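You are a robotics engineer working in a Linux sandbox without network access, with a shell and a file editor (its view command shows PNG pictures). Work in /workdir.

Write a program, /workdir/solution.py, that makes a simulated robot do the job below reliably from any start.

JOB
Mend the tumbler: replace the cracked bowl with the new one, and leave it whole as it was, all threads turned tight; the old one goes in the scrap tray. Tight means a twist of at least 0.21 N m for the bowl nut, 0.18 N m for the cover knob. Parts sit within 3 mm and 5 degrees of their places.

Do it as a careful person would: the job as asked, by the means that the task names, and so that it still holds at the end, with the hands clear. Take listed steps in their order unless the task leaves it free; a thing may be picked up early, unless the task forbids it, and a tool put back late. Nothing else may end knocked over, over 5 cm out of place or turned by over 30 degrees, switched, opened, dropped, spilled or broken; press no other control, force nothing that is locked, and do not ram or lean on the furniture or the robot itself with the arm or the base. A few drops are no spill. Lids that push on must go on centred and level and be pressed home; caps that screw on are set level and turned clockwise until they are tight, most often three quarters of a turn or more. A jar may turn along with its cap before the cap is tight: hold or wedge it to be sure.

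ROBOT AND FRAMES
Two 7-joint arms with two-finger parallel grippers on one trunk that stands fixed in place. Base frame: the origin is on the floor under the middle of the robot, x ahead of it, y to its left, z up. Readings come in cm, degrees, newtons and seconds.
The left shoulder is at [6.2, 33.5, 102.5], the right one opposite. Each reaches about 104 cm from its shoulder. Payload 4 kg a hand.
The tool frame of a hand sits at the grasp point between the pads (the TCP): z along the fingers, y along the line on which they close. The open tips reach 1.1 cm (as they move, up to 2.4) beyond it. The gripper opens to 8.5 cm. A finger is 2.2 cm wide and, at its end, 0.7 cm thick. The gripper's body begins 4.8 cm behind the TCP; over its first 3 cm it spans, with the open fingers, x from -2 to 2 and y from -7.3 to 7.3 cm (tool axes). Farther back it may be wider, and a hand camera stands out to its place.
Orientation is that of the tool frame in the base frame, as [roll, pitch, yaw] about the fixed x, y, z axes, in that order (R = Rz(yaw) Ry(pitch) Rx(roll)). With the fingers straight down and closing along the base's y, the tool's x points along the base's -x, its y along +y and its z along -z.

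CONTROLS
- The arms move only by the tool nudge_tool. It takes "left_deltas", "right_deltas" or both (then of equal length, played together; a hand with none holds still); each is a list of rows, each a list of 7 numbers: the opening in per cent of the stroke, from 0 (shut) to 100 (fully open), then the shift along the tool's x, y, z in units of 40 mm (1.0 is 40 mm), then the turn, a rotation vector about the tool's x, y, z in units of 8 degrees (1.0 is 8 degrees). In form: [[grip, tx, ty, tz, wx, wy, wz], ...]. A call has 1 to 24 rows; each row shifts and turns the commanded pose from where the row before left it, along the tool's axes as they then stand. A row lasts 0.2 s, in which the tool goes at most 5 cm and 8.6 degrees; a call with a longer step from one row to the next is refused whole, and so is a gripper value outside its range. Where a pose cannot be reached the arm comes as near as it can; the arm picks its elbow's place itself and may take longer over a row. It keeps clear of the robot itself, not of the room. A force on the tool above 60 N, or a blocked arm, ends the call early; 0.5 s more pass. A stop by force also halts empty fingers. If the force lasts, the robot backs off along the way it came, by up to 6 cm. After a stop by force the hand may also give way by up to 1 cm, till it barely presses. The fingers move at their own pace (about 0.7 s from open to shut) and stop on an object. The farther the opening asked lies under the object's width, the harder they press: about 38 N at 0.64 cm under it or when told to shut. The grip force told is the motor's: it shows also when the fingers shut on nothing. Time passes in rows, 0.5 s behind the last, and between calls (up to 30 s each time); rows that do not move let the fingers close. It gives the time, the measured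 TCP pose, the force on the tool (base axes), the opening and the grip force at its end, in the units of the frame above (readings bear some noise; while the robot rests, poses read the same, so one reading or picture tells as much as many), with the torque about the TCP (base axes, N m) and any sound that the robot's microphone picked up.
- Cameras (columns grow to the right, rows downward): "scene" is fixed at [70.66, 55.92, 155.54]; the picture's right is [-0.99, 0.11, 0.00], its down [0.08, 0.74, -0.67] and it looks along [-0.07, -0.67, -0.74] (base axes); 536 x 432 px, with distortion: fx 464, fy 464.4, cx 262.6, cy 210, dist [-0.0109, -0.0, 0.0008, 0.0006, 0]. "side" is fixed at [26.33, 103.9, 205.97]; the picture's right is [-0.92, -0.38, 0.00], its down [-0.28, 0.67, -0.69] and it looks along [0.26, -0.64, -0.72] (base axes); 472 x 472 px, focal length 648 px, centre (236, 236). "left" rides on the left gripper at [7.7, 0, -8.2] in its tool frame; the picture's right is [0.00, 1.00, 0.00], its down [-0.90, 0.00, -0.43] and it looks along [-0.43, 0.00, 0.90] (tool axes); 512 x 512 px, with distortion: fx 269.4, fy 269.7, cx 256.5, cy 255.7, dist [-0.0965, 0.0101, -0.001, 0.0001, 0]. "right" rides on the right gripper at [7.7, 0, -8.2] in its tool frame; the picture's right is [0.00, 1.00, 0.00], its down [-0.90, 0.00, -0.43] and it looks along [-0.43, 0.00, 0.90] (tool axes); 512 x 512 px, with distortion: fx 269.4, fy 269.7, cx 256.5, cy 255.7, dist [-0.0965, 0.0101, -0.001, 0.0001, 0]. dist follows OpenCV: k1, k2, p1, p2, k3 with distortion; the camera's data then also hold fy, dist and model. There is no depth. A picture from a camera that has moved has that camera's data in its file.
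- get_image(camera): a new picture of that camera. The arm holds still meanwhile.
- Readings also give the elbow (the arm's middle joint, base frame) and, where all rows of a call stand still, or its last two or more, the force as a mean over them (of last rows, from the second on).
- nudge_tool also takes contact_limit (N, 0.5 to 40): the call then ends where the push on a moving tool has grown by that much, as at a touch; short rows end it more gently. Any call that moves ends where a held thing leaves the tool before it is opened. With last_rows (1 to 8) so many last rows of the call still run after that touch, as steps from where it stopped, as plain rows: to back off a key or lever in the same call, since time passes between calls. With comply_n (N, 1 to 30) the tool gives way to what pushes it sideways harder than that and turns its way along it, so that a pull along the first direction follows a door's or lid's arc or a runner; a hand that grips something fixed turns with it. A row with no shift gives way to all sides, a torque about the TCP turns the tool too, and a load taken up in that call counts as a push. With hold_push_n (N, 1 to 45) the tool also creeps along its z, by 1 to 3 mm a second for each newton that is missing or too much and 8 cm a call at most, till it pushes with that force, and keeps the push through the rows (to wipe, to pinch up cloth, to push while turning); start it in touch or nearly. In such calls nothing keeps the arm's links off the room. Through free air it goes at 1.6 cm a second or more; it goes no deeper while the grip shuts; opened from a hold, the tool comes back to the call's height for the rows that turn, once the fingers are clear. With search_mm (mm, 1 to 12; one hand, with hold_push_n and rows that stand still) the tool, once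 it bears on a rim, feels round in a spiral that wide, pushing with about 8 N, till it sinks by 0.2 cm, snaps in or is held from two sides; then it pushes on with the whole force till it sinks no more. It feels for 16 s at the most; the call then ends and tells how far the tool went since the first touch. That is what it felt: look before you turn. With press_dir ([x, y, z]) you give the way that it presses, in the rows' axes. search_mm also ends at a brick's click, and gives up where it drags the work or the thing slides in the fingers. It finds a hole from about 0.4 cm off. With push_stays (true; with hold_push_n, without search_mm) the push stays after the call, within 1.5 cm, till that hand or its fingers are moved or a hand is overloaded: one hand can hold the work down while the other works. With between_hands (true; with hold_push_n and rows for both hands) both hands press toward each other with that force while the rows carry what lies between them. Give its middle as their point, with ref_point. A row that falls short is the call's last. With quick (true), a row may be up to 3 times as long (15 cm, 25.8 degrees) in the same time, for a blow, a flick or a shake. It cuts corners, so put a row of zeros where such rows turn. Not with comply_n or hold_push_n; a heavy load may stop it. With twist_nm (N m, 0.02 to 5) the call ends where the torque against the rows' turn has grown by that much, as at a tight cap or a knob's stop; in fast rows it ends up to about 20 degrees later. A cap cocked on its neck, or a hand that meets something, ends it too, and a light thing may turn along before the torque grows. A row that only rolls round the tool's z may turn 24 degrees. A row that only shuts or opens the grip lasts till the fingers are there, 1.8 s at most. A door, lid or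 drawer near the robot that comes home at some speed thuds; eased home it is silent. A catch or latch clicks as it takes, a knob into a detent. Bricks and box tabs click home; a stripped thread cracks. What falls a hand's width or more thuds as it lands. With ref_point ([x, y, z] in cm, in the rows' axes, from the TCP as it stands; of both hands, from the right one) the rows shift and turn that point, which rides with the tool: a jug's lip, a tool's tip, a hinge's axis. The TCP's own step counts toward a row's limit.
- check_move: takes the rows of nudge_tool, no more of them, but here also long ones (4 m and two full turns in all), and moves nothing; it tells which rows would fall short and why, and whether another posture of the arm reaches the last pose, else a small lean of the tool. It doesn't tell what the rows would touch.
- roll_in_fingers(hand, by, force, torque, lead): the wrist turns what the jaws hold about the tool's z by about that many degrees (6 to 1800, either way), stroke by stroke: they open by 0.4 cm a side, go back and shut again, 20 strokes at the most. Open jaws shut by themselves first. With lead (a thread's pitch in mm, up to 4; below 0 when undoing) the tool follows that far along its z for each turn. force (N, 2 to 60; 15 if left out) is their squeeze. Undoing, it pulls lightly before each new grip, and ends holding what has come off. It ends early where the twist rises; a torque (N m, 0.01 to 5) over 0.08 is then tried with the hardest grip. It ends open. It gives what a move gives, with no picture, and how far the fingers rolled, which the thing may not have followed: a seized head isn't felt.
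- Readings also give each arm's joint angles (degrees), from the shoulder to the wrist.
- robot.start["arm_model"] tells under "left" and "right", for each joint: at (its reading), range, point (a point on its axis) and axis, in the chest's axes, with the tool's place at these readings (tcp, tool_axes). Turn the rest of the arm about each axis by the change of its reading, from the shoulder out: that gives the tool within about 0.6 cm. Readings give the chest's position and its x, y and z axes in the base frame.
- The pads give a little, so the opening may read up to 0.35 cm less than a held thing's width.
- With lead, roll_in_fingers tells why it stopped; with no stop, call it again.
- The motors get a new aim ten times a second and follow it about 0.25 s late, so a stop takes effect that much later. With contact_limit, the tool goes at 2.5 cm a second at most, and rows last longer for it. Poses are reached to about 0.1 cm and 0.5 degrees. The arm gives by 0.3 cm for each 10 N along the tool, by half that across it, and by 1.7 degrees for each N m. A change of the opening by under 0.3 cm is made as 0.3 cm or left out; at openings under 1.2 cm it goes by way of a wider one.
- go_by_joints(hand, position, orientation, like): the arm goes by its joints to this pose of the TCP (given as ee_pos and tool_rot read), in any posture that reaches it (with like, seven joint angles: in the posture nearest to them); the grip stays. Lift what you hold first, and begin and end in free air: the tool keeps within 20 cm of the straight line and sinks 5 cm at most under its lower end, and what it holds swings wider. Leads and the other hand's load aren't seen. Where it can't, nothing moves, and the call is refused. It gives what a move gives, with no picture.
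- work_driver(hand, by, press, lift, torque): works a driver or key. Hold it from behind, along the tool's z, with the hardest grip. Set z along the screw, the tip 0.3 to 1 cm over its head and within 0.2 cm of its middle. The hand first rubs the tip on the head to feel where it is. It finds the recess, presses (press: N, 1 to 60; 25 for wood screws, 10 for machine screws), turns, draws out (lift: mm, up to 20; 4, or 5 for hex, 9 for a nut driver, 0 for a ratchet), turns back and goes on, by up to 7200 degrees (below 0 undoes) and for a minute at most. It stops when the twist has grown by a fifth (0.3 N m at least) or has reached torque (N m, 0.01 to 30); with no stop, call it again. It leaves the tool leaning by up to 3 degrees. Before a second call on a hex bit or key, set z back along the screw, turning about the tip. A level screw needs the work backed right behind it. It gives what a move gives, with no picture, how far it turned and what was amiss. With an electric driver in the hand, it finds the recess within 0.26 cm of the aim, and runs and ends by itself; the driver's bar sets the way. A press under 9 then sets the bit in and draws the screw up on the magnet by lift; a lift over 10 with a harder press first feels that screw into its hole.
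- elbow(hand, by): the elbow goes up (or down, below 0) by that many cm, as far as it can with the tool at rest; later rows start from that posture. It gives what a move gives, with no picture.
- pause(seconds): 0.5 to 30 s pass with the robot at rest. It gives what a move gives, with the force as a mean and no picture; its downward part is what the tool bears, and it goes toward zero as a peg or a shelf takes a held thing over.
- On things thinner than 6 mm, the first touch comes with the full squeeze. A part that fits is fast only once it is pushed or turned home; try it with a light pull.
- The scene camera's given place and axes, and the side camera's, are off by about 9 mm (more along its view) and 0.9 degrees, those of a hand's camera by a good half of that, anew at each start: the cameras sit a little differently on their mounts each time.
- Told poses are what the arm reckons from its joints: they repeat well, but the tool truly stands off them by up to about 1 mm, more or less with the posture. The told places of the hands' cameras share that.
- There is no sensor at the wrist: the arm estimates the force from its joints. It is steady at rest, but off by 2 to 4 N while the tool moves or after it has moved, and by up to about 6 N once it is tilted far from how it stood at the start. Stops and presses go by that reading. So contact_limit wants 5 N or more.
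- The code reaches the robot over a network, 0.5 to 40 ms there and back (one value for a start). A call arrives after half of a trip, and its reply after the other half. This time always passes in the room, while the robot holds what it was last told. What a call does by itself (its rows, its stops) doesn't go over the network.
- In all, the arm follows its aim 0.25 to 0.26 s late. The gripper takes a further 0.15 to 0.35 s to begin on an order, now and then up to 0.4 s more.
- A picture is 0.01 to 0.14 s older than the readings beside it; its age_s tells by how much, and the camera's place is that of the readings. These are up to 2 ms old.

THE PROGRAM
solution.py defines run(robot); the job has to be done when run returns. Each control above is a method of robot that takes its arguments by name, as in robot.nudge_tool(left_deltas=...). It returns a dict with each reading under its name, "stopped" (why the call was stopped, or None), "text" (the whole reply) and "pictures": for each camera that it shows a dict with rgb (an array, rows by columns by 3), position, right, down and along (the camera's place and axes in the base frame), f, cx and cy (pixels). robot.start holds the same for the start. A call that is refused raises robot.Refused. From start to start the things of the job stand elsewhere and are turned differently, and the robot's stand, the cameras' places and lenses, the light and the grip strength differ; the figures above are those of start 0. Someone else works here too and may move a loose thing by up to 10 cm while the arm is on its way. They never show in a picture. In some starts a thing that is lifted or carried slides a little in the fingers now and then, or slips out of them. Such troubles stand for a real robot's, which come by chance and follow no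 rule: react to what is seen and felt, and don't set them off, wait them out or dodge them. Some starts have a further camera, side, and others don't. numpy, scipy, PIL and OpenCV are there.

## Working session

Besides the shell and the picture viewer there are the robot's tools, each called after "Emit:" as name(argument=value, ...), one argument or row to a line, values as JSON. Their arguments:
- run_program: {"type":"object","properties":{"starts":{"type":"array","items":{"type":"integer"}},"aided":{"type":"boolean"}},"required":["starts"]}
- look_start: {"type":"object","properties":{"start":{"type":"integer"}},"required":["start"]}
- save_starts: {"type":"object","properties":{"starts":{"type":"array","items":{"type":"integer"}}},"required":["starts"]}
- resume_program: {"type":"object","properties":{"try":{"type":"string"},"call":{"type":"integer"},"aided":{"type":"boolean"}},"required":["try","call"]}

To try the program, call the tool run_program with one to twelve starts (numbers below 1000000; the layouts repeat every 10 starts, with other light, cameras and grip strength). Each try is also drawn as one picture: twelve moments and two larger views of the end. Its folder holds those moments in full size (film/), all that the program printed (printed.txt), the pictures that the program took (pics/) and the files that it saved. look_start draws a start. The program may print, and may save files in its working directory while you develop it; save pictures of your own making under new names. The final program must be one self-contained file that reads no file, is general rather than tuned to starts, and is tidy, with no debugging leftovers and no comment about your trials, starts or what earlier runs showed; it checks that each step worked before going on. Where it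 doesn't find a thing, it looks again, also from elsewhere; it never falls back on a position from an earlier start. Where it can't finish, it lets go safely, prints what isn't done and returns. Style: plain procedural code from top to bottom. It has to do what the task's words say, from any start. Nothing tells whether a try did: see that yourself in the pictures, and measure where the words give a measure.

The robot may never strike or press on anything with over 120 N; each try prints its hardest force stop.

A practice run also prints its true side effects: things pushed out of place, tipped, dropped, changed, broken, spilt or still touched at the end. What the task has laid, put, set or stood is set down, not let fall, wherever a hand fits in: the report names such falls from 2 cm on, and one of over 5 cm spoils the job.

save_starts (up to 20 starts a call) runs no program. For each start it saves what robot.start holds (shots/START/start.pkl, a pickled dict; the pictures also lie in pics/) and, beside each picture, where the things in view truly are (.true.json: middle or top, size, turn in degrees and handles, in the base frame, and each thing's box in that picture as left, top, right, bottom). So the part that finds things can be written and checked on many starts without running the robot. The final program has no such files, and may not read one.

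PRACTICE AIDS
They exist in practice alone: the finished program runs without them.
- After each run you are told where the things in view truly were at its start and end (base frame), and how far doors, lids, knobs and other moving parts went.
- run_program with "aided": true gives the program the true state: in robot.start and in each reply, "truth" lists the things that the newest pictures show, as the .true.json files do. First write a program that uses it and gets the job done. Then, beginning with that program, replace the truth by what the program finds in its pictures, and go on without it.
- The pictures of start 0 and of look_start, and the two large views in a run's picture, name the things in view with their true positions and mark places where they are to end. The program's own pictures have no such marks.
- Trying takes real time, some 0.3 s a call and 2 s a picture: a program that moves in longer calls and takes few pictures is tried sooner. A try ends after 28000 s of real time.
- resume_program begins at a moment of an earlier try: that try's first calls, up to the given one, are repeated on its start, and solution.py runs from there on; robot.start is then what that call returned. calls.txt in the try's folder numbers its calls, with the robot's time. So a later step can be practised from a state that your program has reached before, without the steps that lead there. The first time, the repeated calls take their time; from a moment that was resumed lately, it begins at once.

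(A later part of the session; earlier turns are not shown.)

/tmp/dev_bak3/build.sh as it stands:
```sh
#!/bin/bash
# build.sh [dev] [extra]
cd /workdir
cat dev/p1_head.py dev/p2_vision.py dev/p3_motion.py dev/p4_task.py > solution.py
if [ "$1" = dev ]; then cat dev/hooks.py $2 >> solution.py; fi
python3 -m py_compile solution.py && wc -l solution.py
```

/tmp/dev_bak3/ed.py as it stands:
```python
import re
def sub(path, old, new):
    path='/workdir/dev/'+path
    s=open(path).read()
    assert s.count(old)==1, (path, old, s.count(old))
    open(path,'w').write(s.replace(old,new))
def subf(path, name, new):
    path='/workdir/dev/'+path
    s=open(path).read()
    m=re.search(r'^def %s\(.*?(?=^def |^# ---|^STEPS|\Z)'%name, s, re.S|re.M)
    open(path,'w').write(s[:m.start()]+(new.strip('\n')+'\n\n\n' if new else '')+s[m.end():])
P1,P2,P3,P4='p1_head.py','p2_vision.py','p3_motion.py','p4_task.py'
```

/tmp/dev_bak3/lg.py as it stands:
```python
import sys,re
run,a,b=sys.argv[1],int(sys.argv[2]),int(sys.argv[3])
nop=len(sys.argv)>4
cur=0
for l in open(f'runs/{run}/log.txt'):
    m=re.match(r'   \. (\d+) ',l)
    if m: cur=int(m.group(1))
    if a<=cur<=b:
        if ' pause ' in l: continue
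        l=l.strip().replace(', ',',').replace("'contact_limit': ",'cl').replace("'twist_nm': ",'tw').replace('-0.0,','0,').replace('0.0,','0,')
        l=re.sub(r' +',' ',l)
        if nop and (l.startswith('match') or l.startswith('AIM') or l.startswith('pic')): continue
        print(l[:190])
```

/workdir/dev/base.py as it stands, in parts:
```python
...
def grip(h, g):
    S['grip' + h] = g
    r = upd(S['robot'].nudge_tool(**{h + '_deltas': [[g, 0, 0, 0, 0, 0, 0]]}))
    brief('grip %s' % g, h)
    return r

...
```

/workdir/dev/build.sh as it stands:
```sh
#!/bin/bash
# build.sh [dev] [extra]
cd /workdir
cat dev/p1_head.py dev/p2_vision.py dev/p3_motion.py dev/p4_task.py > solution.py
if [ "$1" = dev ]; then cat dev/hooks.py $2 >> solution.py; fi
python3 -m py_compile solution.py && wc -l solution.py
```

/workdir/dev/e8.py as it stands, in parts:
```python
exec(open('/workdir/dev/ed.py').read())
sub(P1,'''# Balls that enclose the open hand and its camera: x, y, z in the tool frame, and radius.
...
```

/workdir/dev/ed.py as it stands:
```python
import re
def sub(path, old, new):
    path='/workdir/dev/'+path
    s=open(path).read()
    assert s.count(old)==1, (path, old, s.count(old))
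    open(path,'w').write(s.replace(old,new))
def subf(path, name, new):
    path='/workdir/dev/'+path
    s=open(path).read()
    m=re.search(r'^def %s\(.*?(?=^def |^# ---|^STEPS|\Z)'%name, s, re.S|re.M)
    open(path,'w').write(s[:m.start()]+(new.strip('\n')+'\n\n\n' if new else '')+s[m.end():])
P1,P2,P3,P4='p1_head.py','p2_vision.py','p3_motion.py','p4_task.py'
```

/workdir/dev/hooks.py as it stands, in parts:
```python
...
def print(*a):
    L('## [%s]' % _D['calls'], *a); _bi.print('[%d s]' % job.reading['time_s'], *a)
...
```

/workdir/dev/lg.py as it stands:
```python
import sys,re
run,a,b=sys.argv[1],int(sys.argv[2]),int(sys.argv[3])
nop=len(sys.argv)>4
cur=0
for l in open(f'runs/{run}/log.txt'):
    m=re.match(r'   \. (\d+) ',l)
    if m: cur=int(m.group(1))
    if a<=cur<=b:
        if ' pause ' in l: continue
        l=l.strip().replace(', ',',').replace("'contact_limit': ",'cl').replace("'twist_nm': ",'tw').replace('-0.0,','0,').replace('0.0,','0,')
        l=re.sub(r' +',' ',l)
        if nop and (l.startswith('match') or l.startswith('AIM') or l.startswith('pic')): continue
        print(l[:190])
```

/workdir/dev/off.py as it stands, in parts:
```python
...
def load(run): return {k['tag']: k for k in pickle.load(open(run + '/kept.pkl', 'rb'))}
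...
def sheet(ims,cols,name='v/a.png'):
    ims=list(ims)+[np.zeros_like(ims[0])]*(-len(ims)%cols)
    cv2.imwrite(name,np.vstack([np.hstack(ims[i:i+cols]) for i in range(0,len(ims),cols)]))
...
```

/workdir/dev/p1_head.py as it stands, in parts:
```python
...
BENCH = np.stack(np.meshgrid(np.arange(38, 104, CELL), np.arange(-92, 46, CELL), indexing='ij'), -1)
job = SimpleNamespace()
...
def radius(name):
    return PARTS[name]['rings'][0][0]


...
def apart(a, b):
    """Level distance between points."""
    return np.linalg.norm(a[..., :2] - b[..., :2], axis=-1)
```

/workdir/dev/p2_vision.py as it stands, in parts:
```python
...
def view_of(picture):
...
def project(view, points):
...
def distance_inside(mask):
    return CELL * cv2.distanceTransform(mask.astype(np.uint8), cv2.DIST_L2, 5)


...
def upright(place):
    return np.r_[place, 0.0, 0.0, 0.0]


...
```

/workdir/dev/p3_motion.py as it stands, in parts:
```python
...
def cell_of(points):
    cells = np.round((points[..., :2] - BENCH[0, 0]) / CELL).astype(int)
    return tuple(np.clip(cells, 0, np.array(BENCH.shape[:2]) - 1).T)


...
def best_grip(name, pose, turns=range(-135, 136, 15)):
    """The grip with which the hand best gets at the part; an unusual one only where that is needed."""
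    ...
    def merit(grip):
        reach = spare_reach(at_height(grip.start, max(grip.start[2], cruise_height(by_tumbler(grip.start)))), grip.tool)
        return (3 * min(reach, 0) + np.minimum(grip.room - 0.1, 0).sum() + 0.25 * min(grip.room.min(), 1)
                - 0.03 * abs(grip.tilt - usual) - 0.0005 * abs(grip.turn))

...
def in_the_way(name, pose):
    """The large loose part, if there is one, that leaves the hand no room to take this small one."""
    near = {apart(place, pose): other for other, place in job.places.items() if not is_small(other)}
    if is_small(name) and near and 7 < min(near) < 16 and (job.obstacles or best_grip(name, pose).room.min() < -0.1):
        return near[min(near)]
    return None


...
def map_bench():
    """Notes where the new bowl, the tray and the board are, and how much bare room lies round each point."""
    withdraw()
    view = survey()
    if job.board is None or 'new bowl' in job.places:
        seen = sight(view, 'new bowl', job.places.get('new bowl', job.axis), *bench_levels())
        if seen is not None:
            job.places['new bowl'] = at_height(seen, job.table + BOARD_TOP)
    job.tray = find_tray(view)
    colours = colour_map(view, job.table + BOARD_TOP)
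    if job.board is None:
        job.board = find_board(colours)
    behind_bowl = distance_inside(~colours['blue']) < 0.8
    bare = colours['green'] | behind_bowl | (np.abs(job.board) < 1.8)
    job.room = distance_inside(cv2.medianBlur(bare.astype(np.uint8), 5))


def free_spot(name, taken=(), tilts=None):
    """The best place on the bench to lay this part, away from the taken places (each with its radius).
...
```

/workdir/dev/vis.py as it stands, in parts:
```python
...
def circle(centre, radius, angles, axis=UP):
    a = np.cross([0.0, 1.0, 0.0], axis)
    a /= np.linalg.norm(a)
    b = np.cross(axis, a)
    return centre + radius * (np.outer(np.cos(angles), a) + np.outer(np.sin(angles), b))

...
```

```bash
cd /workdir && cat > dev/t19.py <<'E'
import pickle,glob,os,time,re
for f in ('p1_head','p2_vision','p3_motion','p4_task'): exec(open(f'dev/{f}.py').read())
np.set_printoptions(precision=1,suppress=True,linewidth=200)
rng=np.random.default_rng(0)
for run in sorted(os.listdir('runs')):
    if run<'012' or not os.path.exists(f'runs/{run}/log.txt'): continue
    steps={m.group(1):m.group(2) for m in re.finditer(r'STEP (.*?) call (\d+)',open(f'runs/{run}/log.txt').read())}
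    c=steps.get('set_aside old bowl') or steps.get('set_aside washer')
    if not c: continue
    st=pickle.load(open(f'runs/{run}/state_{c}.pkl','rb')); vars(job).update(st); job.obstacles=[]; job.fallen='washer'
    if not hasattr(job,'room'): continue
    nom={n:(lambda g:(g.tilt,g.turn,round(g.room.min(),1)))(best_grip(n,upright(p))) for n,p in job.places.items()}
    job.places.pop('washer',None); job.stack=['base','old bowl']
    res=[];t0=time.time()
    for k in range(14):
        a=rng.uniform(0,6.28); r=rng.uniform(8.5,14); p=job.axis+r*np.array([np.cos(a),np.sin(a),0])
        if any(apart(p,q)<radius(n)+1.5-(1 if 'bowl' in n else 0) for n,q in job.places.items()): continue
        p[2]+=0.9*(job.board[cell_of(p)]>0)
        g=best_grip('washer',upright(p)); o=in_the_way('washer',upright(p)); s=''
        if o:
            try: s=str(free_spot(o,[(p,9)])[:2]-job.axis[:2])
            except Setback: s='NOROOM'
        if g.room.min()<-0.1 or o: res.append('r%.1f a%d t%d %d room %.1f %s %s'%(r,np.degrees(a),g.tilt,g.turn,g.room.min(),o or '',s))
    print(run,nom,'%.0fs'%(time.time()-t0)); print('    ',' | '.join(res))
E
python3 dev/t19.py
```

```text
012_start22 {'new bowl': (25, 0, np.float64(6.9)), 'knob': (0, 120, np.float64(0.8)), 'cover': (8, 0, np.float64(10.9)), 'nut': (0, 0, np.float64(5.6)), 'washer': (0, 0, np.float64(1.3))} 1s
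     r8.6 a14 t36 75 room -2.2   | r8.5 a293 t-24 -90 room -0.8   | r8.7 a308 t-24 -90 room -1.0   | r9.5 a262 t-12 -120 room -0.1   | r9.2 a10 t36 75 room -2.1   | r13.9 a358 t36 60 room -1.3  
012_start33 {'new bowl': (25, 0, np.float64(9.6)), 'knob': (0, 0, np.float64(4.3)), 'cover': (8, 0, np.float64(5.7)), 'nut': (0, 0, np.float64(3.3)), 'washer': (0, 0, np.float64(2.9))} 1s
     r12.5 a48 t36 -45 room -1.8   | r10.5 a336 t36 60 room -1.8 cover [  1.2 -52.8] | r13.1 a30 t36 -45 room -1.8   | r8.8 a315 t36 75 room -2.4 cover [  1.2 -52.8]
012_start35 {'new bowl': (25, 0, np.float64(7.8)), 'knob': (0, 0, np.float64(4.0)), 'cover': (8, 0, np.float64(4.8)), 'nut': (0, 0, np.float64(2.1)), 'washer': (0, 0, np.float64(1.3))} 1s
     r8.8 a82 t-24 90 room -0.9   | r11.7 a32 t36 -60 room -1.8   | r11.0 a341 t36 60 room -1.8  
012_start36 {'new bowl': (25, 0, np.float64(8.5)), 'knob': (0, 0, np.float64(3.0)), 'cover': (8, 0, np.float64(6.2)), 'nut': (0, 0, np.float64(1.6)), 'washer': (0, 0, np.float64(18.9))} 1s
     r12.5 a41 t36 -60 room -1.8   | r13.3 a5 t36 60 room -1.8   | r13.8 a353 t36 60 room -1.0   | r12.5 a14 t36 60 room -1.8   | r8.7 a221 t-24 -135 room -0.5  
013_start36 {'new bowl': (25, 0, np.float64(8.6)), 'knob': (0, 0, np.float64(4.7)), 'cover': (8, 0, np.float64(6.3)), 'nut': (0, 0, np.float64(1.4)), 'washer': (0, 0, np.float64(18.9))} 1s
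     r8.9 a334 t36 75 room -2.1   | r8.9 a302 t-24 -105 room -1.1   | r11.6 a347 t36 60 room -1.8   | r9.8 a93 t-24 105 room -0.3   | r9.7 a319 t36 75 room -1.4   | r10.1 a44 t36 -60 room -1.8   | r10.5 a345 t36 60 room -1.8  
013_start39 {'new bowl': (25, 0, np.float64(7.0)), 'knob': (0, 60, np.float64(1.1)), 'cover': (8, 0, np.float64(4.0)), 'nut': (0, 0, np.float64(4.1)), 'washer': (0, 0, np.float64(1.6))} 0s
     r9.3 a305 t-24 -105 room -1.1   | r13.0 a15 t36 60 room -1.8   | r10.5 a3 t36 60 room -2.0   | r12.1 a28 t36 -60 room -1.8   | r9.2 a339 t36 75 room -1.8   | r8.8 a311 t-24 -105 room -1.3  
017_start30 {'new bowl': (25, 0, np.float64(7.9)), 'knob': (0, 0, np.float64(1.2)), 'cover': (8, 0, np.float64(5.4)), 'nut': (0, 0, np.float64(2.3))} 1s
     r13.8 a240 t0 105 room -0.3 new bowl [  8.6 -22.3] | r9.9 a309 t-24 -105 room -0.6   | r12.2 a50 t36 -60 room -1.4   | r9.4 a257 t-12 -135 room -1.8 new bowl [-10.4 -25.3] | r11.4 a69 t36 -60 room -0.6   | r9.0 a188 t-24 135 room -1.0   | r11.6 a353 t36 60 room -1.8  
017_start31 {'new bowl': (25, 0, np.float64(7.3)), 'knob': (0, 0, np.float64(3.2)), 'cover': (8, 0, np.float64(4.4)), 'nut': (0, 0, np.float64(4.6)), 'washer': (0, 0, np.float64(6.2))} 0s
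     r12.7 a2 t36 45 room -1.8   | r11.7 a351 t36 60 room -1.8   | r8.9 a346 t36 60 room -2.1   | r10.6 a63 t36 -60 room -1.6   | r12.5 a22 t36 -60 room -1.8   | r10.7 a31 t36 -60 room -1.8   | r9.2 a329 t-24 -120 room -1.8   | r8.9 a26 t36 -60 room -3.1  
017_start34 {'new bowl': (25, 0, np.float64(10.0)), 'knob': (0, 0, np.float64(2.3)), 'cover': (8, 0, np.float64(7.7)), 'nut': (0, 0, np.float64(3.6)), 'washer': (0, 0, np.float64(3.9))} 1s
     r10.2 a242 t-12 -135 room -0.9   | r11.0 a255 t-24 -60 room -0.4 new bowl [ -2.1 -29.5] | r11.7 a33 t12 0 room -3.8   | r13.1 a23 t12 0 room -2.5  
017_start35 {'new bowl': (25, 0, np.float64(7.8)), 'knob': (0, 0, np.float64(4.0)), 'cover': (8, 0, np.float64(4.9)), 'nut': (0, 0, np.float64(4.3))} 1s
     r12.8 a357 t36 60 room -1.8   | r9.0 a315 t36 75 room -2.2 cover NOROOM | r9.1 a194 t36 15 room -2.2   | r8.5 a146 t-24 120 room -0.2   | r12.4 a49 t36 -60 room -1.0   | r13.9 a352 t36 60 room -1.1  
```

```bash
cd /workdir && cat > /tmp/e.py <<'E'
exec(open('dev/ed.py').read())
sub(P3,"0.25 * min(grip.room.min(), 1)","0.15 * min(grip.room.min(), 1)")
sub(P3,'''    job.room = distance_inside(cv2''','''    if 'cover' in job.places:
        bare |= apart(BENCH, job.places['cover']) < radius('cover') + 1
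    job.room = distance_inside(cv2''')
E
python3 /tmp/e.py; grep -n "DROP\|##\|STEP" runs/017_start35/log.txt | cut -c1-110; grep -n "STEP" runs/017_start30/log.txt | cut -c1-80
```

```text
1:STEP find_tumbler cover call 0 t 0.0 cpu 1 j3 0 axis None table 74.0 mount [ 7.736  0.038 -8.263 -0.349 -0.3
25:STEP set_aside knob call 17 t 35.3 cpu 2 j3 57 axis [ 68.048 -18.379  74.079] table 74.07881563678191 mount
152:## [100] Setback: the knob does not come off its thread.
191:STEP set_aside cover call 126 t 294.6 cpu 6 j3 56 axis [ 68.048 -18.379  74.079] table 74.07881563678191 m
215:DROP cover at [ 0.   0.  21.7] r 0.2 w 1.64 -> [([-0.0, -0.0, 17.6], 0)]
217:## [143] Setback: the cover slipped out of the fingers.
246:STEP set_aside nut call 162 t 354.5 cpu 9 j3 58 axis [ 68.048 -18.379  74.079] table 74.07881563678191 mou
317:DROP nut at [ -1.4 -11.1  21.7] r 11.2 w 1.64 -> [([-1.4, -12.2, 0.6], 180)]
319:## [215] Setback: the nut slipped out of the fingers.
355:## [235] Setback: the fingers met something above the nut.
392:## [255] Setback: the fingers met something above the nut.
436:## [278] Setback: the fingers met something above the nut.
473:## [298] Setback: the fingers met something above the nut.
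530:## [330] Setback: the arm fell short of its aim.
539:## [334] Setback: the arm fell short of its aim.
548:## [338] Setback: the arm fell short of its aim.
557:## [342] Setback: the arm fell short of its aim.
566:## [346] Setback: the arm fell short of its aim.
611:STEP set_aside washer call 373 t 787.4 cpu 32 j3 74 axis [ 68.048 -18.379  74.079] table 74.07881563678191
633:DROP washer at [ -1.8 -13.9  21.7] r 14.1 w 1.72 -> [([0.8, -9.2, 1.4], 90)]
635:## [389] Setback: the washer slipped out of the fingers.
666:## [405] Setback: the fingers met something above the washer.
698:## [421] Setback: the fingers met something above the washer.
734:## [438] Setback: the arm fell short of its aim.
769:## [454] Setback: the arm fell short of its aim.
799:## [468] Setback: the fingers met something above the washer.
837:## [485] Setback: the arm fell short of its aim.
873:## [501] Setback: the arm fell short of its aim.
874:## [501] Not done: take off the washer; take off the cracked bowl; put the cracked bowl in the tray; put o
875:STEP <lambda> None call 501 t 1008.4 cpu 83 j3 27 axis [ 68.048 -18.379  74.079] table 74.07881563678191 m
1:STEP find_tumbler cover call 0 t 0.0 cpu 1 j3 0 axis None table 74.0 mount [ 7
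25:STEP set_aside knob call 17 t 37.4 cpu 2 j3 63 axis [ 68.391 -13.713  73.945]
241:STEP set_aside cover call 162 t 350.3 cpu 18 j3 82 axis [ 68.391 -13.713  73
305:STEP set_aside nut call 203 t 432.2 cpu 30 j3 95 axis [ 68.391 -13.713  73.9
415:STEP set_aside washer call 280 t 615.9 cpu 33 j3 72 axis [ 68.391 -13.713  7
1239:STEP <lambda> None call 731 t 1666.8 cpu 154 j3 90 axis [ 68.391 -13.713  7
```

```bash
cd /workdir && python3 dev/mkres.py 017_start35:162:215:3:3:nut 017_start30:280:295:4:4:washer 017_start35:373:389:4:4:washer && dev/build.sh dev dev/x_resume.py
```

```text
1399 solution.py
```

Emit:
resume_program(
  try="017_start35",
  call=215,
  aided=true,
)

```text
start 35: the program ran to its end; ended at 621 s after 63 calls; force stops 0; side effects: none; picture: runs/018_start35/film.png
truly, at the start (base frame, cm): vibratory tumbler base middle [68.0, -18.4, 84.3], turned -88.0 degrees; new bowl middle [65.5, -57.7, 78.4], turned 103.0 degrees; tumbler cover middle [68.0, -18.4, 91.7], turned -88.0 degrees; cover knob middle [68.0, -18.4, 94.4], turned -88.0 degrees; cracked bowl middle [68.0, -18.4, 87.0], turned -88.0 degrees; scrap tray top [75.5, 11.7, 74.4], turned -86.0 degrees
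truly, at the end (base frame, cm): vibratory tumbler base middle [68.0, -18.4, 84.3], turned -88.0 degrees; new bowl middle [65.5, -57.7, 78.4], turned 103.0 degrees; spacer washer middle [68.1, -18.4, 89.5], turned -88.0 degrees; tumbler cover middle [71.1, -40.0, 76.7], turned -107.0 degrees; bowl nut middle [61.0, -72.9, 74.7], turned 65.0 degrees; cover knob middle [55.1, -5.0, 74.9], turned -42.0 degrees; cracked bowl middle [68.1, -18.4, 87.0], turned -88.0 degrees; scrap tray top [75.5, 11.7, 74.4], turned -86.0 degrees; tumbler parts board middle [73.5, -47.2, 74.4], turned -91.0 degrees
```

Emit:
resume_program(
  try="017_start30",
  call=295,
  aided=true,
)

```text
start 30: the program ran to its end; ended at 848 s after 110 calls; force stops 0; side effects: none; picture: runs/019_start30/film.png
truly, at the start (base frame, cm): vibratory tumbler base middle [68.4, -13.7, 84.3], turned -85.0 degrees; new bowl middle [63.5, -35.2, 78.4], turned -175.0 degrees; tumbler cover middle [68.4, -13.7, 91.7], turned -85.0 degrees; cover knob middle [68.4, -13.7, 94.4], turned -85.0 degrees; cracked bowl middle [68.4, -13.7, 87.0], turned -85.0 degrees; scrap tray top [63.1, 14.1, 74.4], turned -96.0 degrees; scrap tray middle [63.1, 14.1, 75.3], turned -96.0 degrees
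truly, at the end (base frame, cm): vibratory tumbler base middle [68.4, -13.6, 84.3], turned -85.0 degrees; new bowl middle [67.2, -67.9, 77.5], turned 157.0 degrees; spacer washer middle [65.0, -37.0, 75.3], turned -114.0 degrees; tumbler cover middle [70.9, -52.1, 76.7], turned -177.0 degrees; bowl nut middle [51.9, -25.0, 74.7], turned 3.0 degrees; cover knob middle [59.0, -50.0, 75.8], turned -81.0 degrees; cracked bowl middle [68.5, -13.6, 87.0], turned -84.0 degrees; scrap tray top [63.1, 14.1, 74.4], turned -96.0 degrees; tumbler parts board middle [66.6, -44.8, 74.4], turned -87.0 degrees
[678 s] Setback: the new bowl stood too near the washer and had to be moved.
[708 s] Setback: the fingers met something above the washer.
[743 s] Setback: the fingers met something above the washer.
[783 s] Setback: the fingers met something above the washer.
```

Emit:
resume_program(
  try="017_start35",
  call=389,
  aided=true,
)

```text
start 35: the program ran to its end; ended at 983 s after 90 calls; force stops 0; side effects: none; picture: runs/020_start35/film.png
truly, at the start (base frame, cm): vibratory tumbler base middle [68.0, -18.4, 84.3], turned -88.0 degrees; new bowl middle [65.5, -57.7, 78.4], turned 103.0 degrees; tumbler cover middle [68.0, -18.4, 91.7], turned -88.0 degrees; cover knob middle [68.0, -18.4, 94.4], turned -88.0 degrees; cracked bowl middle [68.0, -18.4, 87.0], turned -88.0 degrees; scrap tray top [75.5, 11.7, 74.4], turned -86.0 degrees
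truly, at the end (base frame, cm): vibratory tumbler base middle [68.0, -18.4, 84.3], turned -88.0 degrees; new bowl middle [66.4, -56.4, 78.4], turned 104.0 degrees; spacer washer middle [57.1, -71.0, 74.4], turned -25.0 degrees; tumbler cover middle [71.1, -40.0, 76.7], turned -107.0 degrees; bowl nut middle [55.0, 4.0, 74.7], turned 113.0 degrees; cover knob middle [55.1, -5.0, 74.9], turned -42.0 degrees; cracked bowl middle [68.0, -18.3, 87.0], turned -88.0 degrees; scrap tray top [75.5, 11.7, 74.4], turned -86.0 degrees; tumbler parts board middle [73.5, -47.2, 74.4], turned -91.0 degrees
[877 s] Setback: the arm fell short of its aim.
[880 s] Setback: the arm fell short of its aim.
[883 s] Setback: the arm fell short of its aim.
[886 s] Setback: the arm fell short of its aim.
[889 s] Setback: the arm fell short of its aim.
```

```bash
cd /workdir; python3 dev/lg.py 018_start35 0 70 x | grep -v '^\. ' | cut -c1-130; echo; python3 dev/lg.py 019_start30 30 110 x | grep -v 'pic\|match' | grep -B1 -A0 'STOP\|##\|TRI\|SIGHT w' | cut -c1-170
```

```text
STEP set_aside nut call 1 t 483.7 cpu 1 j3 60 axis [ 68.048 -18.379 74.079] table 74.07881563678191 mount [ 7.417 0.417 -8.366 -0.
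SIGHT new bowl pic 1 [ 65.5 -57.66 75.16 0. 0. 0. ] sup 0.97 err [-0. 0.04 0.26]
TRAY [75.6 11.4 74.479] err [ 0.1 -0.3 0.08]
SIGHT old bowl pic 2 [ 68.08 -18.33 83.57 -0. -0. 0. ] sup 0.87 err [-0.02 0.07 0.07]
TRI nut [ 68.035 -18.459 88.685 0. 0. 0. ] sup 0.81 0.76 axis [ 68.048 -18.379] base [ 68. -18.4 74. 0. ]
SIGHT nut pic 4 [ 66.66 -30.63 73.58 -0. -0. 0. ] sup 0.96 err [ 0.06 -0.03 -0.42] ttilt 180.0
SIGHT nut pic 5 [ 66.64 -30.55 73.4 0. 0. 0. ] sup 0.98 err [ 0.04 0.05 -0.6 ] ttilt 180.0
TRI nut [ 66.621 -30.556 73.718 -0. 0. 0. ] sup 0.96 0.96 err [ 0.02 0.04 -0.28] ttilt 180.0 axis [ 68.048 -18.379] base [ 68. -18
LOWER nut onto 74.08 above 0.06
SIGHT nut pic 7 [ 57.12 -71.4 74.08 -1.23 0.98 0. ] sup 0.30 err [ 0.02 -0.1 0.38] ttilt 90.0
LOWER nut onto 74.08 above -0.23
SIGHT nut pic 8 [ 56.68 -70.78 73.96 -0. -0. 0. ] sup 0.98 err [-0.02 0.02 -0.04]
TRI nut [ 56.691 -70.774 74.038 -0. -0. 0. ] sup 0.95 0.89 err [-0.01 0.03 0.04] axis [ 68.048 -18.379] base [ 68. -18.4 74. 0. ]
LOWER nut onto 74.08 above -0.01

. 33 n x3 g55 [8.31,0.34,0,0,0,-0.0] t693 p[68.3,-13.74,98.08] r[179.8,0.3,57.5] F[0.9,0.4,0.3] T-0.02 w4.72
TRI washer [ 68.463 -13.657 88.426 0. 0. 0. ] sup 0.77 0.73 axis [ 68.391 -13.713] base [ 68.4 -13.6 74. 0. ]
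--
. 38 n x24 g55 [0,0,11.77,0,0,0.0] {cl6} t704 p[66.27,-26.3,86.38] r[179.9,0.1,-67.8] F[2.1,0.2,1.9] T0.32 w4.72
. 39 n x12 g55 [0,0,5.88,0,0,0.0] {cl6} t707 p[66.24,-26.25,82.11] r[-179.8,0.4,-67.8] F[1.4,-0.4,2.9] T-0.06 w4.72 STOP stopped in row 11 (right hand): the force on the 
TRI washer [ 66.283 -26.235 73.71 0. -0. 0. ] sup 0.99 0.86 err [-0.02 -0.04 -0.29] axis [ 68.391 -13.713] base [ 68.4 -13.6 74. 0. ]
. 41 n x1 g55 [0,-0.05,0,-0.2,0.4,0.31] t708 p[66.35,-26.23,82.17] r[180,-0.4,-68.1] F[1.8,0.7,2.4] T-0.03 w4.72
. 42 n x13 g55 [0,0,5.61,0,0,0.0] {cl7} t709 p[66.3,-26.26,82.14] r[-180,0,-68.0] F[1.6,-0.2,1.9] T-0.01 w4.72 STOP stopped in row 3 (right hand): the force on the tool c
## [42] Setback: the fingers met something above the washer.
--
. 51 n x3 g55 [8.31,0.34,0,0,0,0.0] t728 p[68.29,-13.63,98.14] r[-179.9,0.2,-22.1] F[0.9,1.3,1.3] T0.1 w4.72
TRI washer [ 68.457 -13.751 88.371 0. 0. 0. ] sup 0.85 0.73 err [ 2.16 12.45 14.37] axis [ 68.391 -13.713] base [ 68.4 -13.6 74. 0. ]
--
. 56 n x24 g55 [0,0,11.77,0,0,0.0] {cl6} t738 p[66.28,-26.16,86.38] r[179.7,0,-127.9] F[3.8,1.6,0.8] T0.19 w4.72
. 57 n x12 g55 [0,0,5.88,0,0,0.0] {cl6} t741 p[66.3,-26.25,82.11] r[179.6,0.3,-128.0] F[2.1,1.0,1.5] T0.08 w4.72 STOP stopped in row 11 (right hand): the force on the too
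TRI washer [ 66.341 -26.264 73.784 -0. -0. 0. ] sup 1.00 0.78 err [ 0.04 -0.06 -0.22] axis [ 68.391 -13.713] base [ 68.4 -13.6 74. 0. ]
--
. 60 n x1 g55 [0.06,-0.11,0.05,0,-0.2,-0.26] t743 p[66.4,-26.25,82.13] r[-179.9,-0.1,-127.8] F[2.0,2.6,3.5] T0.06 w4.72
. 61 n x13 g55 [0,0,5.61,0,0,0.0] {cl7} t744 p[66.39,-26.35,82.04] r[-179.8,0.1,-127.7] F[1.2,0.2,0.5] T0.0 w4.72 STOP stopped in row 3 (right hand): the force on the too
## [61] Setback: the fingers met something above the washer.
--
. 70 n x3 g55 [8.31,0.34,0,0,0,0.0] t766 p[68.36,-13.76,98.17] r[-179.8,-0.1,97.6] F[0.4,1.2,0.8] T0.01 w4.72
TRI washer [ 68.446 -13.587 88.348 0. 0. 0. ] sup 0.77 0.74 axis [ 68.391 -13.713] base [ 68.4 -13.6 74. 0. ]
--
. 76 n x24 g55 [0,0,11.77,0,0,0.0] {cl6} t778 p[66.25,-26.17,86.46] r[179.9,0.1,-98.2] F[2.8,0,1.1] T0.26 w4.72
. 77 n x12 g55 [0,0,5.88,0,0,0.0] {cl6} t781 p[66.24,-26.24,82.13] r[179.9,0.2,-98.2] F[2.7,-0.5,3.2] T0.23 w4.72 STOP stopped in row 11 (right hand): the force on the to
TRI washer [ 66.281 -26.237 73.742 -0. -0. 0. ] sup 0.99 0.87 err [-0.02 -0.04 -0.26] axis [ 68.391 -13.713] base [ 68.4 -13.6 74. 0. ]
. 79 n x1 g55 [-0.01,-0.04,0,0.1,0.2,-0.09] t782 p[66.24,-26.24,82.13] r[179.9,0.1,-98.2] F[2.7,-0.5,3.1] T0.23 w4.72
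. 80 n x13 g55 [0,0,5.63,0,0,0.0] {cl7} t783 p[66.29,-26.22,82.12] r[-180,0.3,-98.2] F[1.7,1.1,1.1] T0.27 w4.72 STOP stopped in row 3 (right hand): the force on the tool 
## [80] Setback: the fingers met something above the washer.
--
. 89 n x3 g55 [8.31,0.34,0,0,0,-0.0] t805 p[68.4,-13.75,98.13] r[-179.9,0,-62.0] F[2.0,-0.2,1.0] T-0.02 w4.72
TRI washer [ 68.478 -13.717 88.538 0. 0. 0. ] sup 0.71 0.71 err [ 2.18 12.48 14.54] axis [ 68.391 -13.713] base [ 68.4 -13.6 74. 0. ]
--
. 95 n x12 g55 [-1.21,0,5.71,0,0,0.0] {cl6} t818 p[65.33,-26.69,80.45] r[-180,-12.0,22.0] F[0.8,1.3,1.8] T0.26 w4.72
TRI washer [ 66.279 -26.276 73.793 -0. -0. 0. ] sup 1.00 1.00 err [-0.02 -0.08 -0.21] axis [ 68.391 -13.713] base [ 68.4 -13.6 74. 0. ]
--
. 106 n x15 g20 [-1.48,0,6.94,0,0,0.0] {cl6} t841 p[64.54,-37.02,78.94] r[-179.9,-11.8,-3.1] F[1.4,-0.5,2.5] T0.3 w3.01
. 107 n x13 g20 [-0.64,0,3.03,0,0,0.0] {cl6} t843 p[64.54,-37.01,77.6] r[-179.9,-11.8,-3.1] F[1.0,2.7,3.0] T0.21 w3.01 STOP stopped in row 9 (right hand): the force on th
```

```bash
cd /workdir && python3 dev/lg.py 020_start35 0 95 x | cut -c1-150 | awk 'NR<34 || NR>52'
```

```text
. 1 n x1 g55 [0,0,0,0,0,0.0] t815 p[65.99,-35.16,98.18] r[-179.7,-0.1,-1.3] F[-1.5,0.2,0.0] T-0.01 w4.72
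STEP set_aside washer call 1 t 815.0 cpu 1 j3 1 axis [ 68.048 -18.379 74.079] table 74.07881563678191 mount [ 7.417 0.417 -8.366 -0.338 -0.344 1.548]
. 2 n x2 g55 [0,-0.01,-1.0,0,0,0.0] {cl12} t816 p[65.95,-35.12,99.2] r[-179.7,-0.2,-1.3] F[-2.0,0.6,-0.6] T-0.04 w4.72
. 3 n x6 g55 [-4.14,-8.13,-13.47,-0.07,19.9,-1.34] t818 p[60.09,-26.9,111.84] r[179.8,-20,0.1] F[-0.4,-0.4,-0.5] T0.0 w4.72
. 4 go_by_joints t821 p[42.04,-27.1,123.95] r[-180,-40,-0.1] F[-0.4,0.6,0.0] T0.08 w4.72
. 6 go_by_joints t823 p[60.03,-27.02,111.99] r[-179.7,-20.1,-0.1] F[-1.3,-0.3,0.3] T0.05 w4.72
SIGHT new bowl pic 1 [ 65.54 -57.69 75.15 0. 0. 0. ] sup 0.96 err [0.04 0.01 0.25]
TRAY [75.8 11.4 74.479] err [ 0.3 -0.3 0.08]
. 7 n x5 g55 [-1.29,-7.21,12.68,2.13,-20.04,-13.64] t827 p[60.72,-19.76,99.15] r[179.7,0.2,13.5] F[-0.3,0.4,-0.1] T-0.07 w4.72
SIGHT old bowl pic 2 [ 68.06 -18.31 83.59 -0. -0. 0. ] sup 0.94 err [ 0.06 -0.01 0.09]
. 9 n x3 g55 [7.42,0.42,0,0,0,-0.0] t829 p[67.96,-18.38,99.21] r[179.8,0.2,13.9] F[-0.5,0.6,-0.8] T0.08 w4.72
TRI washer [ 68.125 -18.303 88.657 0. 0. 0. ] sup 0.87 0.74 err [-0.68 9.3 15.16] ttilt 90.0 axis [ 68.048 -18.379] base [ 68. -18.4 74. 0. ]
. 11 n x7 g55 [-11.37,14.81,0,0,0,15.33] t832 p[58.53,-34.54,99.19] r[179.8,0,-1.6] F[-0.6,1.3,-0.4] T-0.14 w4.72
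SIGHT washer pic 4 [ 68.73 -27.54 74.08 1.02 -1.19 0. ] sup 0.40 err [-0.07 0.06 0.58] ttilt 90.0
. 13 n x3 g55 [2.81,-6.67,0,0,0,-7.03] t837 p[61.21,-27.93,99.23] r[179.9,0.2,5.2] F[-1.1,1.2,0.0] T0.0 w4.72
SIGHT washer pic 5 [ 68.71 -27.63 74.08 1.02 -1.2 0. ] sup 0.38 err [-0.09 -0.03 0.58] ttilt 90.0
. 15 n x14 g55 [5.62,-2.82,-0.67,21.97,-16.83,103.34] t846 p[68.21,-29.96,99.18] r[179.8,23.7,-99.7] F[-1.5,-0.3,-0.5] T0.13 w4.72
. 16 n x24 g55 [4.84,0,10.87,0,0,0.0] {cl6} t851 p[68.23,-30.04,87.35] r[179.8,23.7,-99.7] F[-0.8,-1.1,0.0] T0.19 w4.72
. 17 n x13 g55 [2.62,0,5.89,0,0,0.0] {cl6} t854 p[68.27,-29.97,81.01] r[179.8,23.7,-99.7] F[0.3,-0.6,-0.5] T0.14 w4.72
. 18 n x1 g55 [0.05,-0.04,0.18,0.17,-0.3,-0.06] t855 p[68.24,-29.98,80.81] r[-179.9,24.1,-99.5] F[-0.1,-0.2,-0.8] T0.08 w4.72
. 19 n x10 g55 [0,0,4.38,0,0,0.0] {cl7} t858 p[68.63,-28.32,76.86] r[-179.8,24.0,-99.5] F[-0.6,-0.1,-1.0] T0.06 w4.72
. 20 n x1 g0 [0,0,0,0,0,0.0] t860 p[68.61,-28.37,76.78] r[-179.8,24.0,-99.5] F[-0.1,-0.3,-0.9] T0.07 w0.88
. 21 n x9 g0 [0,0,-4.38,0,0,0.0] {cl12} t862 p[68.28,-30.14,80.82] r[-179.8,24.0,-99.5] F[-1.2,0.5,-1.1] T0.15 w0.88
. 22 n x24 g0 [-4.79,0,-10.75,0,0,0.0] {cl12} t868 p[68.27,-30.06,92.7] r[-179.8,24.0,-99.5] F[-1.7,-1.0,-2.2] T0.1 w0.88
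. 23 n x12 g0 [-2.39,0,-5.38,0,0,0.0] {cl12} t871 p[68.25,-30.11,98.54] r[-179.8,24.0,-99.5] F[-1.3,-0.4,-1.8] T0.12 w0.88
. 24 n x2 g0 [4.76,0.62,-2.12,-3.15,0,-7.07] t872 p[66.93,-35.14,98.53] r[-179.7,24.1,-91.7] F[0.2,0.9,0.6] T0.24 w0.88
. 25 n x14 g0 [30.88,22.43,-0.39,-22.56,0,-50.67] t875 p[60.77,-58.57,90.64] r[-179.8,23.9,-56.3] F[-0.7,0.6,-1.3] T-0.05 w0.88
. 26 n x5 g0 [8.6,10.87,0.93,-8.26,-0.13,-18.16] t876 p[60.47,-59.32,90.35] r[-179.8,23.4,-54.8] F[0.3,0.6,-0.9] T0.07 w0.88
. 27 n x5 g0 [8.01,10.27,0.92,-7.58,-0.62,-16.82] t877 p[60.13,-59.99,90.02] r[-179.2,23.4,-53.6] F[-1.0,0,-0.9] T0.06 w0.88
. 28 n x5 g0 [7.53,9.66,0.71,-7.69,-0.71,-15.72] t877 p[59.93,-60.59,89.9] r[-179.2,22.8,-52.7] F[-0.8,0.5,0.3] T0.24 w0.88
## [28] Setback: the arm fell short of its aim.
. 29 n x4 g0 [7.18,9.13,0.77,-7.26,-1.3,-14.92] t878 p[59.54,-61.38,89.43] r[-179.3,22.9,-51.7] F[-1.9,0.6,0.0] T0.18 w0.88
. 30 n x4 g0 [6.64,8.37,0.5,-6.77,-1.18,-14.0] t879 p[59.22,-62.11,89.12] r[-179.3,22.4,-50.2] F[-0.6,1.0,-0.6] T0.12 w0.88
. 46 n x22 g0 [1.95,0.09,5.06,0,0,0.0] {cl6} t898 p[57.61,-66.1,78.77] r[-178.9,21.1,-43.5] F[-2.0,-1.0,-0.4] T0.08 w0.88 STOP stopped in row 14 (righ
. 47 n x11 g0 [0.96,0.05,2.48,0,0,0.0] {cl6} t899 p[57.59,-66.08,78.59] r[-178.9,20.8,-43.6] F[-2.5,-0.5,0.1] T0.09 w0.88 STOP stopped in row 4 (right
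LOWER washer onto 74.08 above 1.77
. 48 n x1 g55 [0,0,0,0,0,0.0] t900 p[57.53,-66.04,78.64] r[-179.1,20.9,-43.2] F[-1.8,-0.6,1.2] T0.17 w4.72
. 49 n x3 g55 [-2.66,-0.13,-7.0,0,0,0.0] t902 p[57.63,-65.91,86.04] r[-179.3,20.9,-43.2] F[-2.3,0.1,0.2] T-0.03 w4.72
. 50 n x16 g55 [-13.27,-37.31,-21.31,-1.31,38.35,-44.87] t906 p[60,-26.85,111.79] r[179.9,-19.5,0.0] F[-0.8,-0.7,-0.1] T-0.03 w4.72
. 51 go_by_joints t909 p[41.97,-22.98,123.95] r[179.7,-40,0.2] F[0.5,-0.8,0.7] T-0.13 w4.72
. 53 go_by_joints t912 p[60.04,-27.03,111.92] r[-179.9,-20,-0.2] F[-1.0,1.3,1.2] T-0.07 w4.72
SIGHT new bowl pic 6 [ 66.48 -56.5 75.02 0. -0. 0. ] sup 0.97 err [ 0.08 -0.1 0.12]
TRAY [75.6 11.6 74.479] err [ 0.1 -0.1 0.08]
. 54 n x8 g55 [1.29,-1.68,14.02,9.32,-18.54,-53.36] t915 p[63.37,-24.14,98.39] r[179.9,0.1,53.9] F[0.6,1.4,0.1] T-0.01 w4.72
SIGHT old bowl pic 7 [ 68.03 -18.31 83.57 -0. -0. 0. ] sup 0.92 err [ 0.03 -0.01 0.07]
. 56 n x3 g55 [7.42,0.42,0,0,0,-0.0] t916 p[68.05,-18.34,98.33] r[179.9,0.2,53.7] F[-0.1,1.9,0.4] T-0.08 w4.72
TRI washer [ 68.098 -18.284 88.587 0. 0. 0. ] sup 0.78 0.72 err [12.1 46.22 14.79] ttilt 90.0 axis [ 68.048 -18.379] base [ 68. -18.4 74. 0. ]
. 58 n x6 g55 [-15.5,6.15,0,0,0,15.0] t918 p[62.11,-34.05,98.45] r[179.8,-0.1,39.0] F[-0.8,-0.2,0.0] T0.03 w4.72
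. 59 n x13 g55 [-24.23,23.95,12.2,0,0,30.95] t921 p[49.91,-66.27,86.22] r[-179.9,-0.1,8.2] F[0,0.8,0.2] T0.03 w4.72
SIGHT washer pic 9 [ 56. -64.42 74.08 -1.04 -1.18 0. ] sup 0.13 err [-0. 0.08 0.28] ttilt 90.0
. 61 n x1 g55 [-1.03,-1.31,0,0,0,-0.37] t924 p[48.7,-65.11,86.19] r[179.9,-0.1,8.2] F[-0.5,0.4,1.4] T0.16 w4.72
SIGHT washer pic 10 [ 55.98 -64.39 74.08 -1.02 -1.2 0. ] sup 0.19 err [-0.02 0.11 0.28] ttilt 90.0
. 63 n x6 g55 [5.77,2.96,0.43,4.33,11.47,-41.22] t929 p[55.27,-65.34,86.26] r[179.7,-11.9,49.7] F[-1.1,0.2,0.6] T0.05 w4.72
. 64 n x11 g55 [-1.11,0,5.21,0,0,0.0] {cl6} t932 p[55.31,-65.3,80.86] r[179.8,-12.0,49.6] F[-1.1,0.3,-0.2] T0.08 w4.72
. 65 n x1 g55 [-0.03,-0.08,0.1,0.19,0,0.07] t933 p[55.28,-65.22,80.8] r[179.7,-12.0,49.6] F[-1.4,0.2,0.6] T0.08 w4.72
. 66 n x10 g55 [0,0,4.09,0,0,0.0] {cl7} t935 p[55.74,-64.6,76.8] r[179.8,-12.0,49.6] F[-0.2,0.3,0.4] T0.0 w4.72
. 67 n x1 g20 [0,0,0,0,0,0.0] t936 p[55.74,-64.6,76.78] r[-179.7,-12.1,49.5] F[-0.1,0.4,0.5] T-0.06 w2.95
. 68 n x9 g20 [0,0,-4.09,0,0,0.0] {cl12} t939 p[55.23,-65.26,80.77] r[-179.7,-12.1,49.4] F[-2.6,-0.6,0.1] T-0.05 w2.95
. 69 n x2 g20 [1.15,0,-5.4,0,0,0.0] t940 p[55.17,-65.34,86.3] r[-179.7,-12.1,49.5] F[-0.7,-0.8,0.4] T-0.24 w2.95
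. 70 n x11 g20 [1.27,5.4,0.27,-17.76,0,83.57] t943 p[57.72,-70.81,86.31] r[180,-12.0,-35.7] F[-0.2,1.2,-0.2] T-0.16 w2.95
. 71 n x7 g20 [-0.97,0,-0.22,0,53.0,0.0] t946 p[56.97,-70.26,85.96] r[179.5,-64.8,-35.4] F[0.2,0.5,2.9] T0.0 w2.95
. 72 n x17 g20 [-7.38,0,3.44,0,0,0.0] {cl6} t950 p[56.91,-70.27,77.84] r[179.4,-64.7,-35.3] F[0.4,0.2,1.2] T0.05 w2.95
. 73 n x13 g20 [-2.81,0,1.31,0,0,0.0] {cl6} t953 p[56.96,-70.24,76.0] r[179.8,-65.3,-35.7] F[0.3,0,1.7] T-0.07 w2.95 STOP stopped in row 11 (right han
LOWER washer onto 74.08 above -0.24
. 74 n x1 g55 [0,0,0,0,0,0.0] t954 p[56.96,-70.24,76.01] r[-179.8,-64.8,-36.1] F[0.2,-0.7,0.7] T0.12 w4.72
. 75 n x4 g55 [9.16,0.01,-4.21,0,0,0.0] t956 p[57.0,-70.25,86.08] r[-179.8,-64.8,-36.1] F[-1.0,-0.3,1.6] T0.01 w4.72
. 76 n x10 g55 [-4.58,2.73,-2.88,22.81,-62.48,-35.44] t958 p[50.62,-71.19,86.18] r[-179.7,0.5,4.2] F[-1.0,0.1,1.6] T0.06 w4.72
SIGHT washer pic 11 [ 57.61 -70.71 73.54 -0. 0. 0. ] sup 0.97 err [ 0.01 -0.01 -0.46]
. 78 n x5 g55 [6.67,-1.81,0,0,0,40.0] t960 p[57.64,-70.71,86.01] r[-180,0.7,-35.8] F[-0.3,0.5,0.8] T0.08 w4.72
. 79 n x11 g55 [0,0,5.45,0,0,0.0] {cl6} t963 p[57.57,-70.69,80.5] r[-180,0.7,-35.7] F[0,0.7,-0.6] T-0.01 w4.72
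TRI washer [ 57.601 -70.724 74.02 -0. 0. 0. ] sup 0.98 0.97 err [ 0. -0.02 0.02] axis [ 68.048 -18.379] base [ 68. -18.4 74. 0. ]
. 81 n x1 g55 [0.04,0.01,-0.13,0,0.7,0.21] t964 p[57.7,-70.75,80.65] r[-179.8,-0.2,-36.0] F[-0.4,0.1,1.2] T0.09 w4.72
. 82 n x9 g55 [0,0,4.0,0,0,0.0] {cl7} t966 p[57.65,-70.79,76.68] r[-179.8,-0.2,-36.0] F[-0.6,-0.7,0.2] T0.25 w4.72
. 83 n x1 g20 [0,0,0,0,0,0.0] t967 p[57.65,-70.79,76.67] r[-179.8,-0.2,-36.0] F[-0.6,-0.7,0.2] T0.24 w2.93
. 84 n x4 g20 [0,0,-9.54,0,0,0.0] t969 p[57.63,-70.75,86.23] r[-179.8,-0.1,-36.0] F[0.7,0.7,-1.0] T0.09 w2.93
. 85 n x1 g20 [-0.24,0.58,0,0,0,0.52] t970 p[57.11,-71.04,86.27] r[-179.8,-0.2,-36.5] F[1.4,1.9,0.1] T0.05 w2.93
. 86 n x16 g20 [0,0,8.0,0,0,0.0] {cl6} t974 p[57.12,-71.13,78.25] r[-179.8,-0.2,-36.5] F[-1.0,-0.6,1.6] T0.04 w2.93
. 87 n x13 g20 [0,0,3.1,0,0,0.0] {cl6} t976 p[57.17,-71.06,76.67] r[-179.8,-0.2,-36.5] F[-0.7,-0.3,0.8] T0.2 w2.93 STOP stopped in row 10 (right hand)
LOWER washer onto 74.08 above -0.00
. 88 n x1 g55 [0,0,0,0,0,0.0] t977 p[57.18,-71.06,76.67] r[-179.8,-0.2,-36.5] F[-0.5,-0.3,0.8] T0.19 w4.72
. 89 n x4 g55 [0.03,-0.03,-9.41,0,0,0.0] t979 p[57.12,-71.02,86.07] r[-179.8,-0.2,-36.5] F[-0.4,-0.3,-1.3] T0.28 w4.72
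. 90 n x18 g55 [-7.43,-42.33,-25.75,6.24,19.06,-36.14] t983 p[60.06,-26.96,111.85] r[179.7,-20.1,-0.1] F[-1.2,-0.4,-0.1] T0.01 w4.72
```

```bash
cd /workdir && cat > /tmp/a.py <<'E'
exec(open('dev/off.py').read())
import glob
ims=[]
for s in (0,1,2,3):
    st=pickle.load(open(f'shots/{s}/start.pkl','rb'))
    for cam in ('scene','side'):
        if cam not in st['pictures']: continue
        v=view_of(st['pictures'][cam])
        for h in ('left','right'):
            tcp=np.array(st[h+'_ee_pos']); R=Rotation.from_euler('xyz',st[h+'_tool_rot'],degrees=True).as_matrix()
            c=project(v,tcp+R@[0,0,-10]); H,W=v['rgb'].shape[:2]
            if not (30<c[0]<W-30 and 30<c[1]<H-30): continue
            sc=200/(v['focal'][0]*17/np.linalg.norm(v['at']-tcp+[0,0,-10]))
            A=np.array([[sc,0,200-sc*c[0]],[0,sc,200-sc*c[1]]])
            im=st['pictures'][cam]['rgb'][...,::-1].astype(float); im=(255*(im/255)**0.55).astype(np.uint8)
            o=cv2.warpAffine(im,A,(400,400),flags=cv2.INTER_CUBIC)
            a=np.linspace(0,6.28,40)
            for q in project(v,tcp+np.c_[5*np.cos(a),5*np.sin(a),-8.4+0*a]@R.T): 
                q=A@np.r_[q,1]; cv2.circle(o,(int(q[0]),int(q[1])),1,(0,255,255),-1)
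            for p,col in (([7.7,0,-8.2],(0,0,255)),([0,0,0],(0,255,0))):
                q=A@np.r_[project(v,tcp+R@p),1]; cv2.circle(o,(int(q[0]),int(q[1])),3,col,-1)
            ims.append(o)
print(len(ims)); sheet(ims[:9],3)
E
python3 /tmp/a.py
```

```text
10
```

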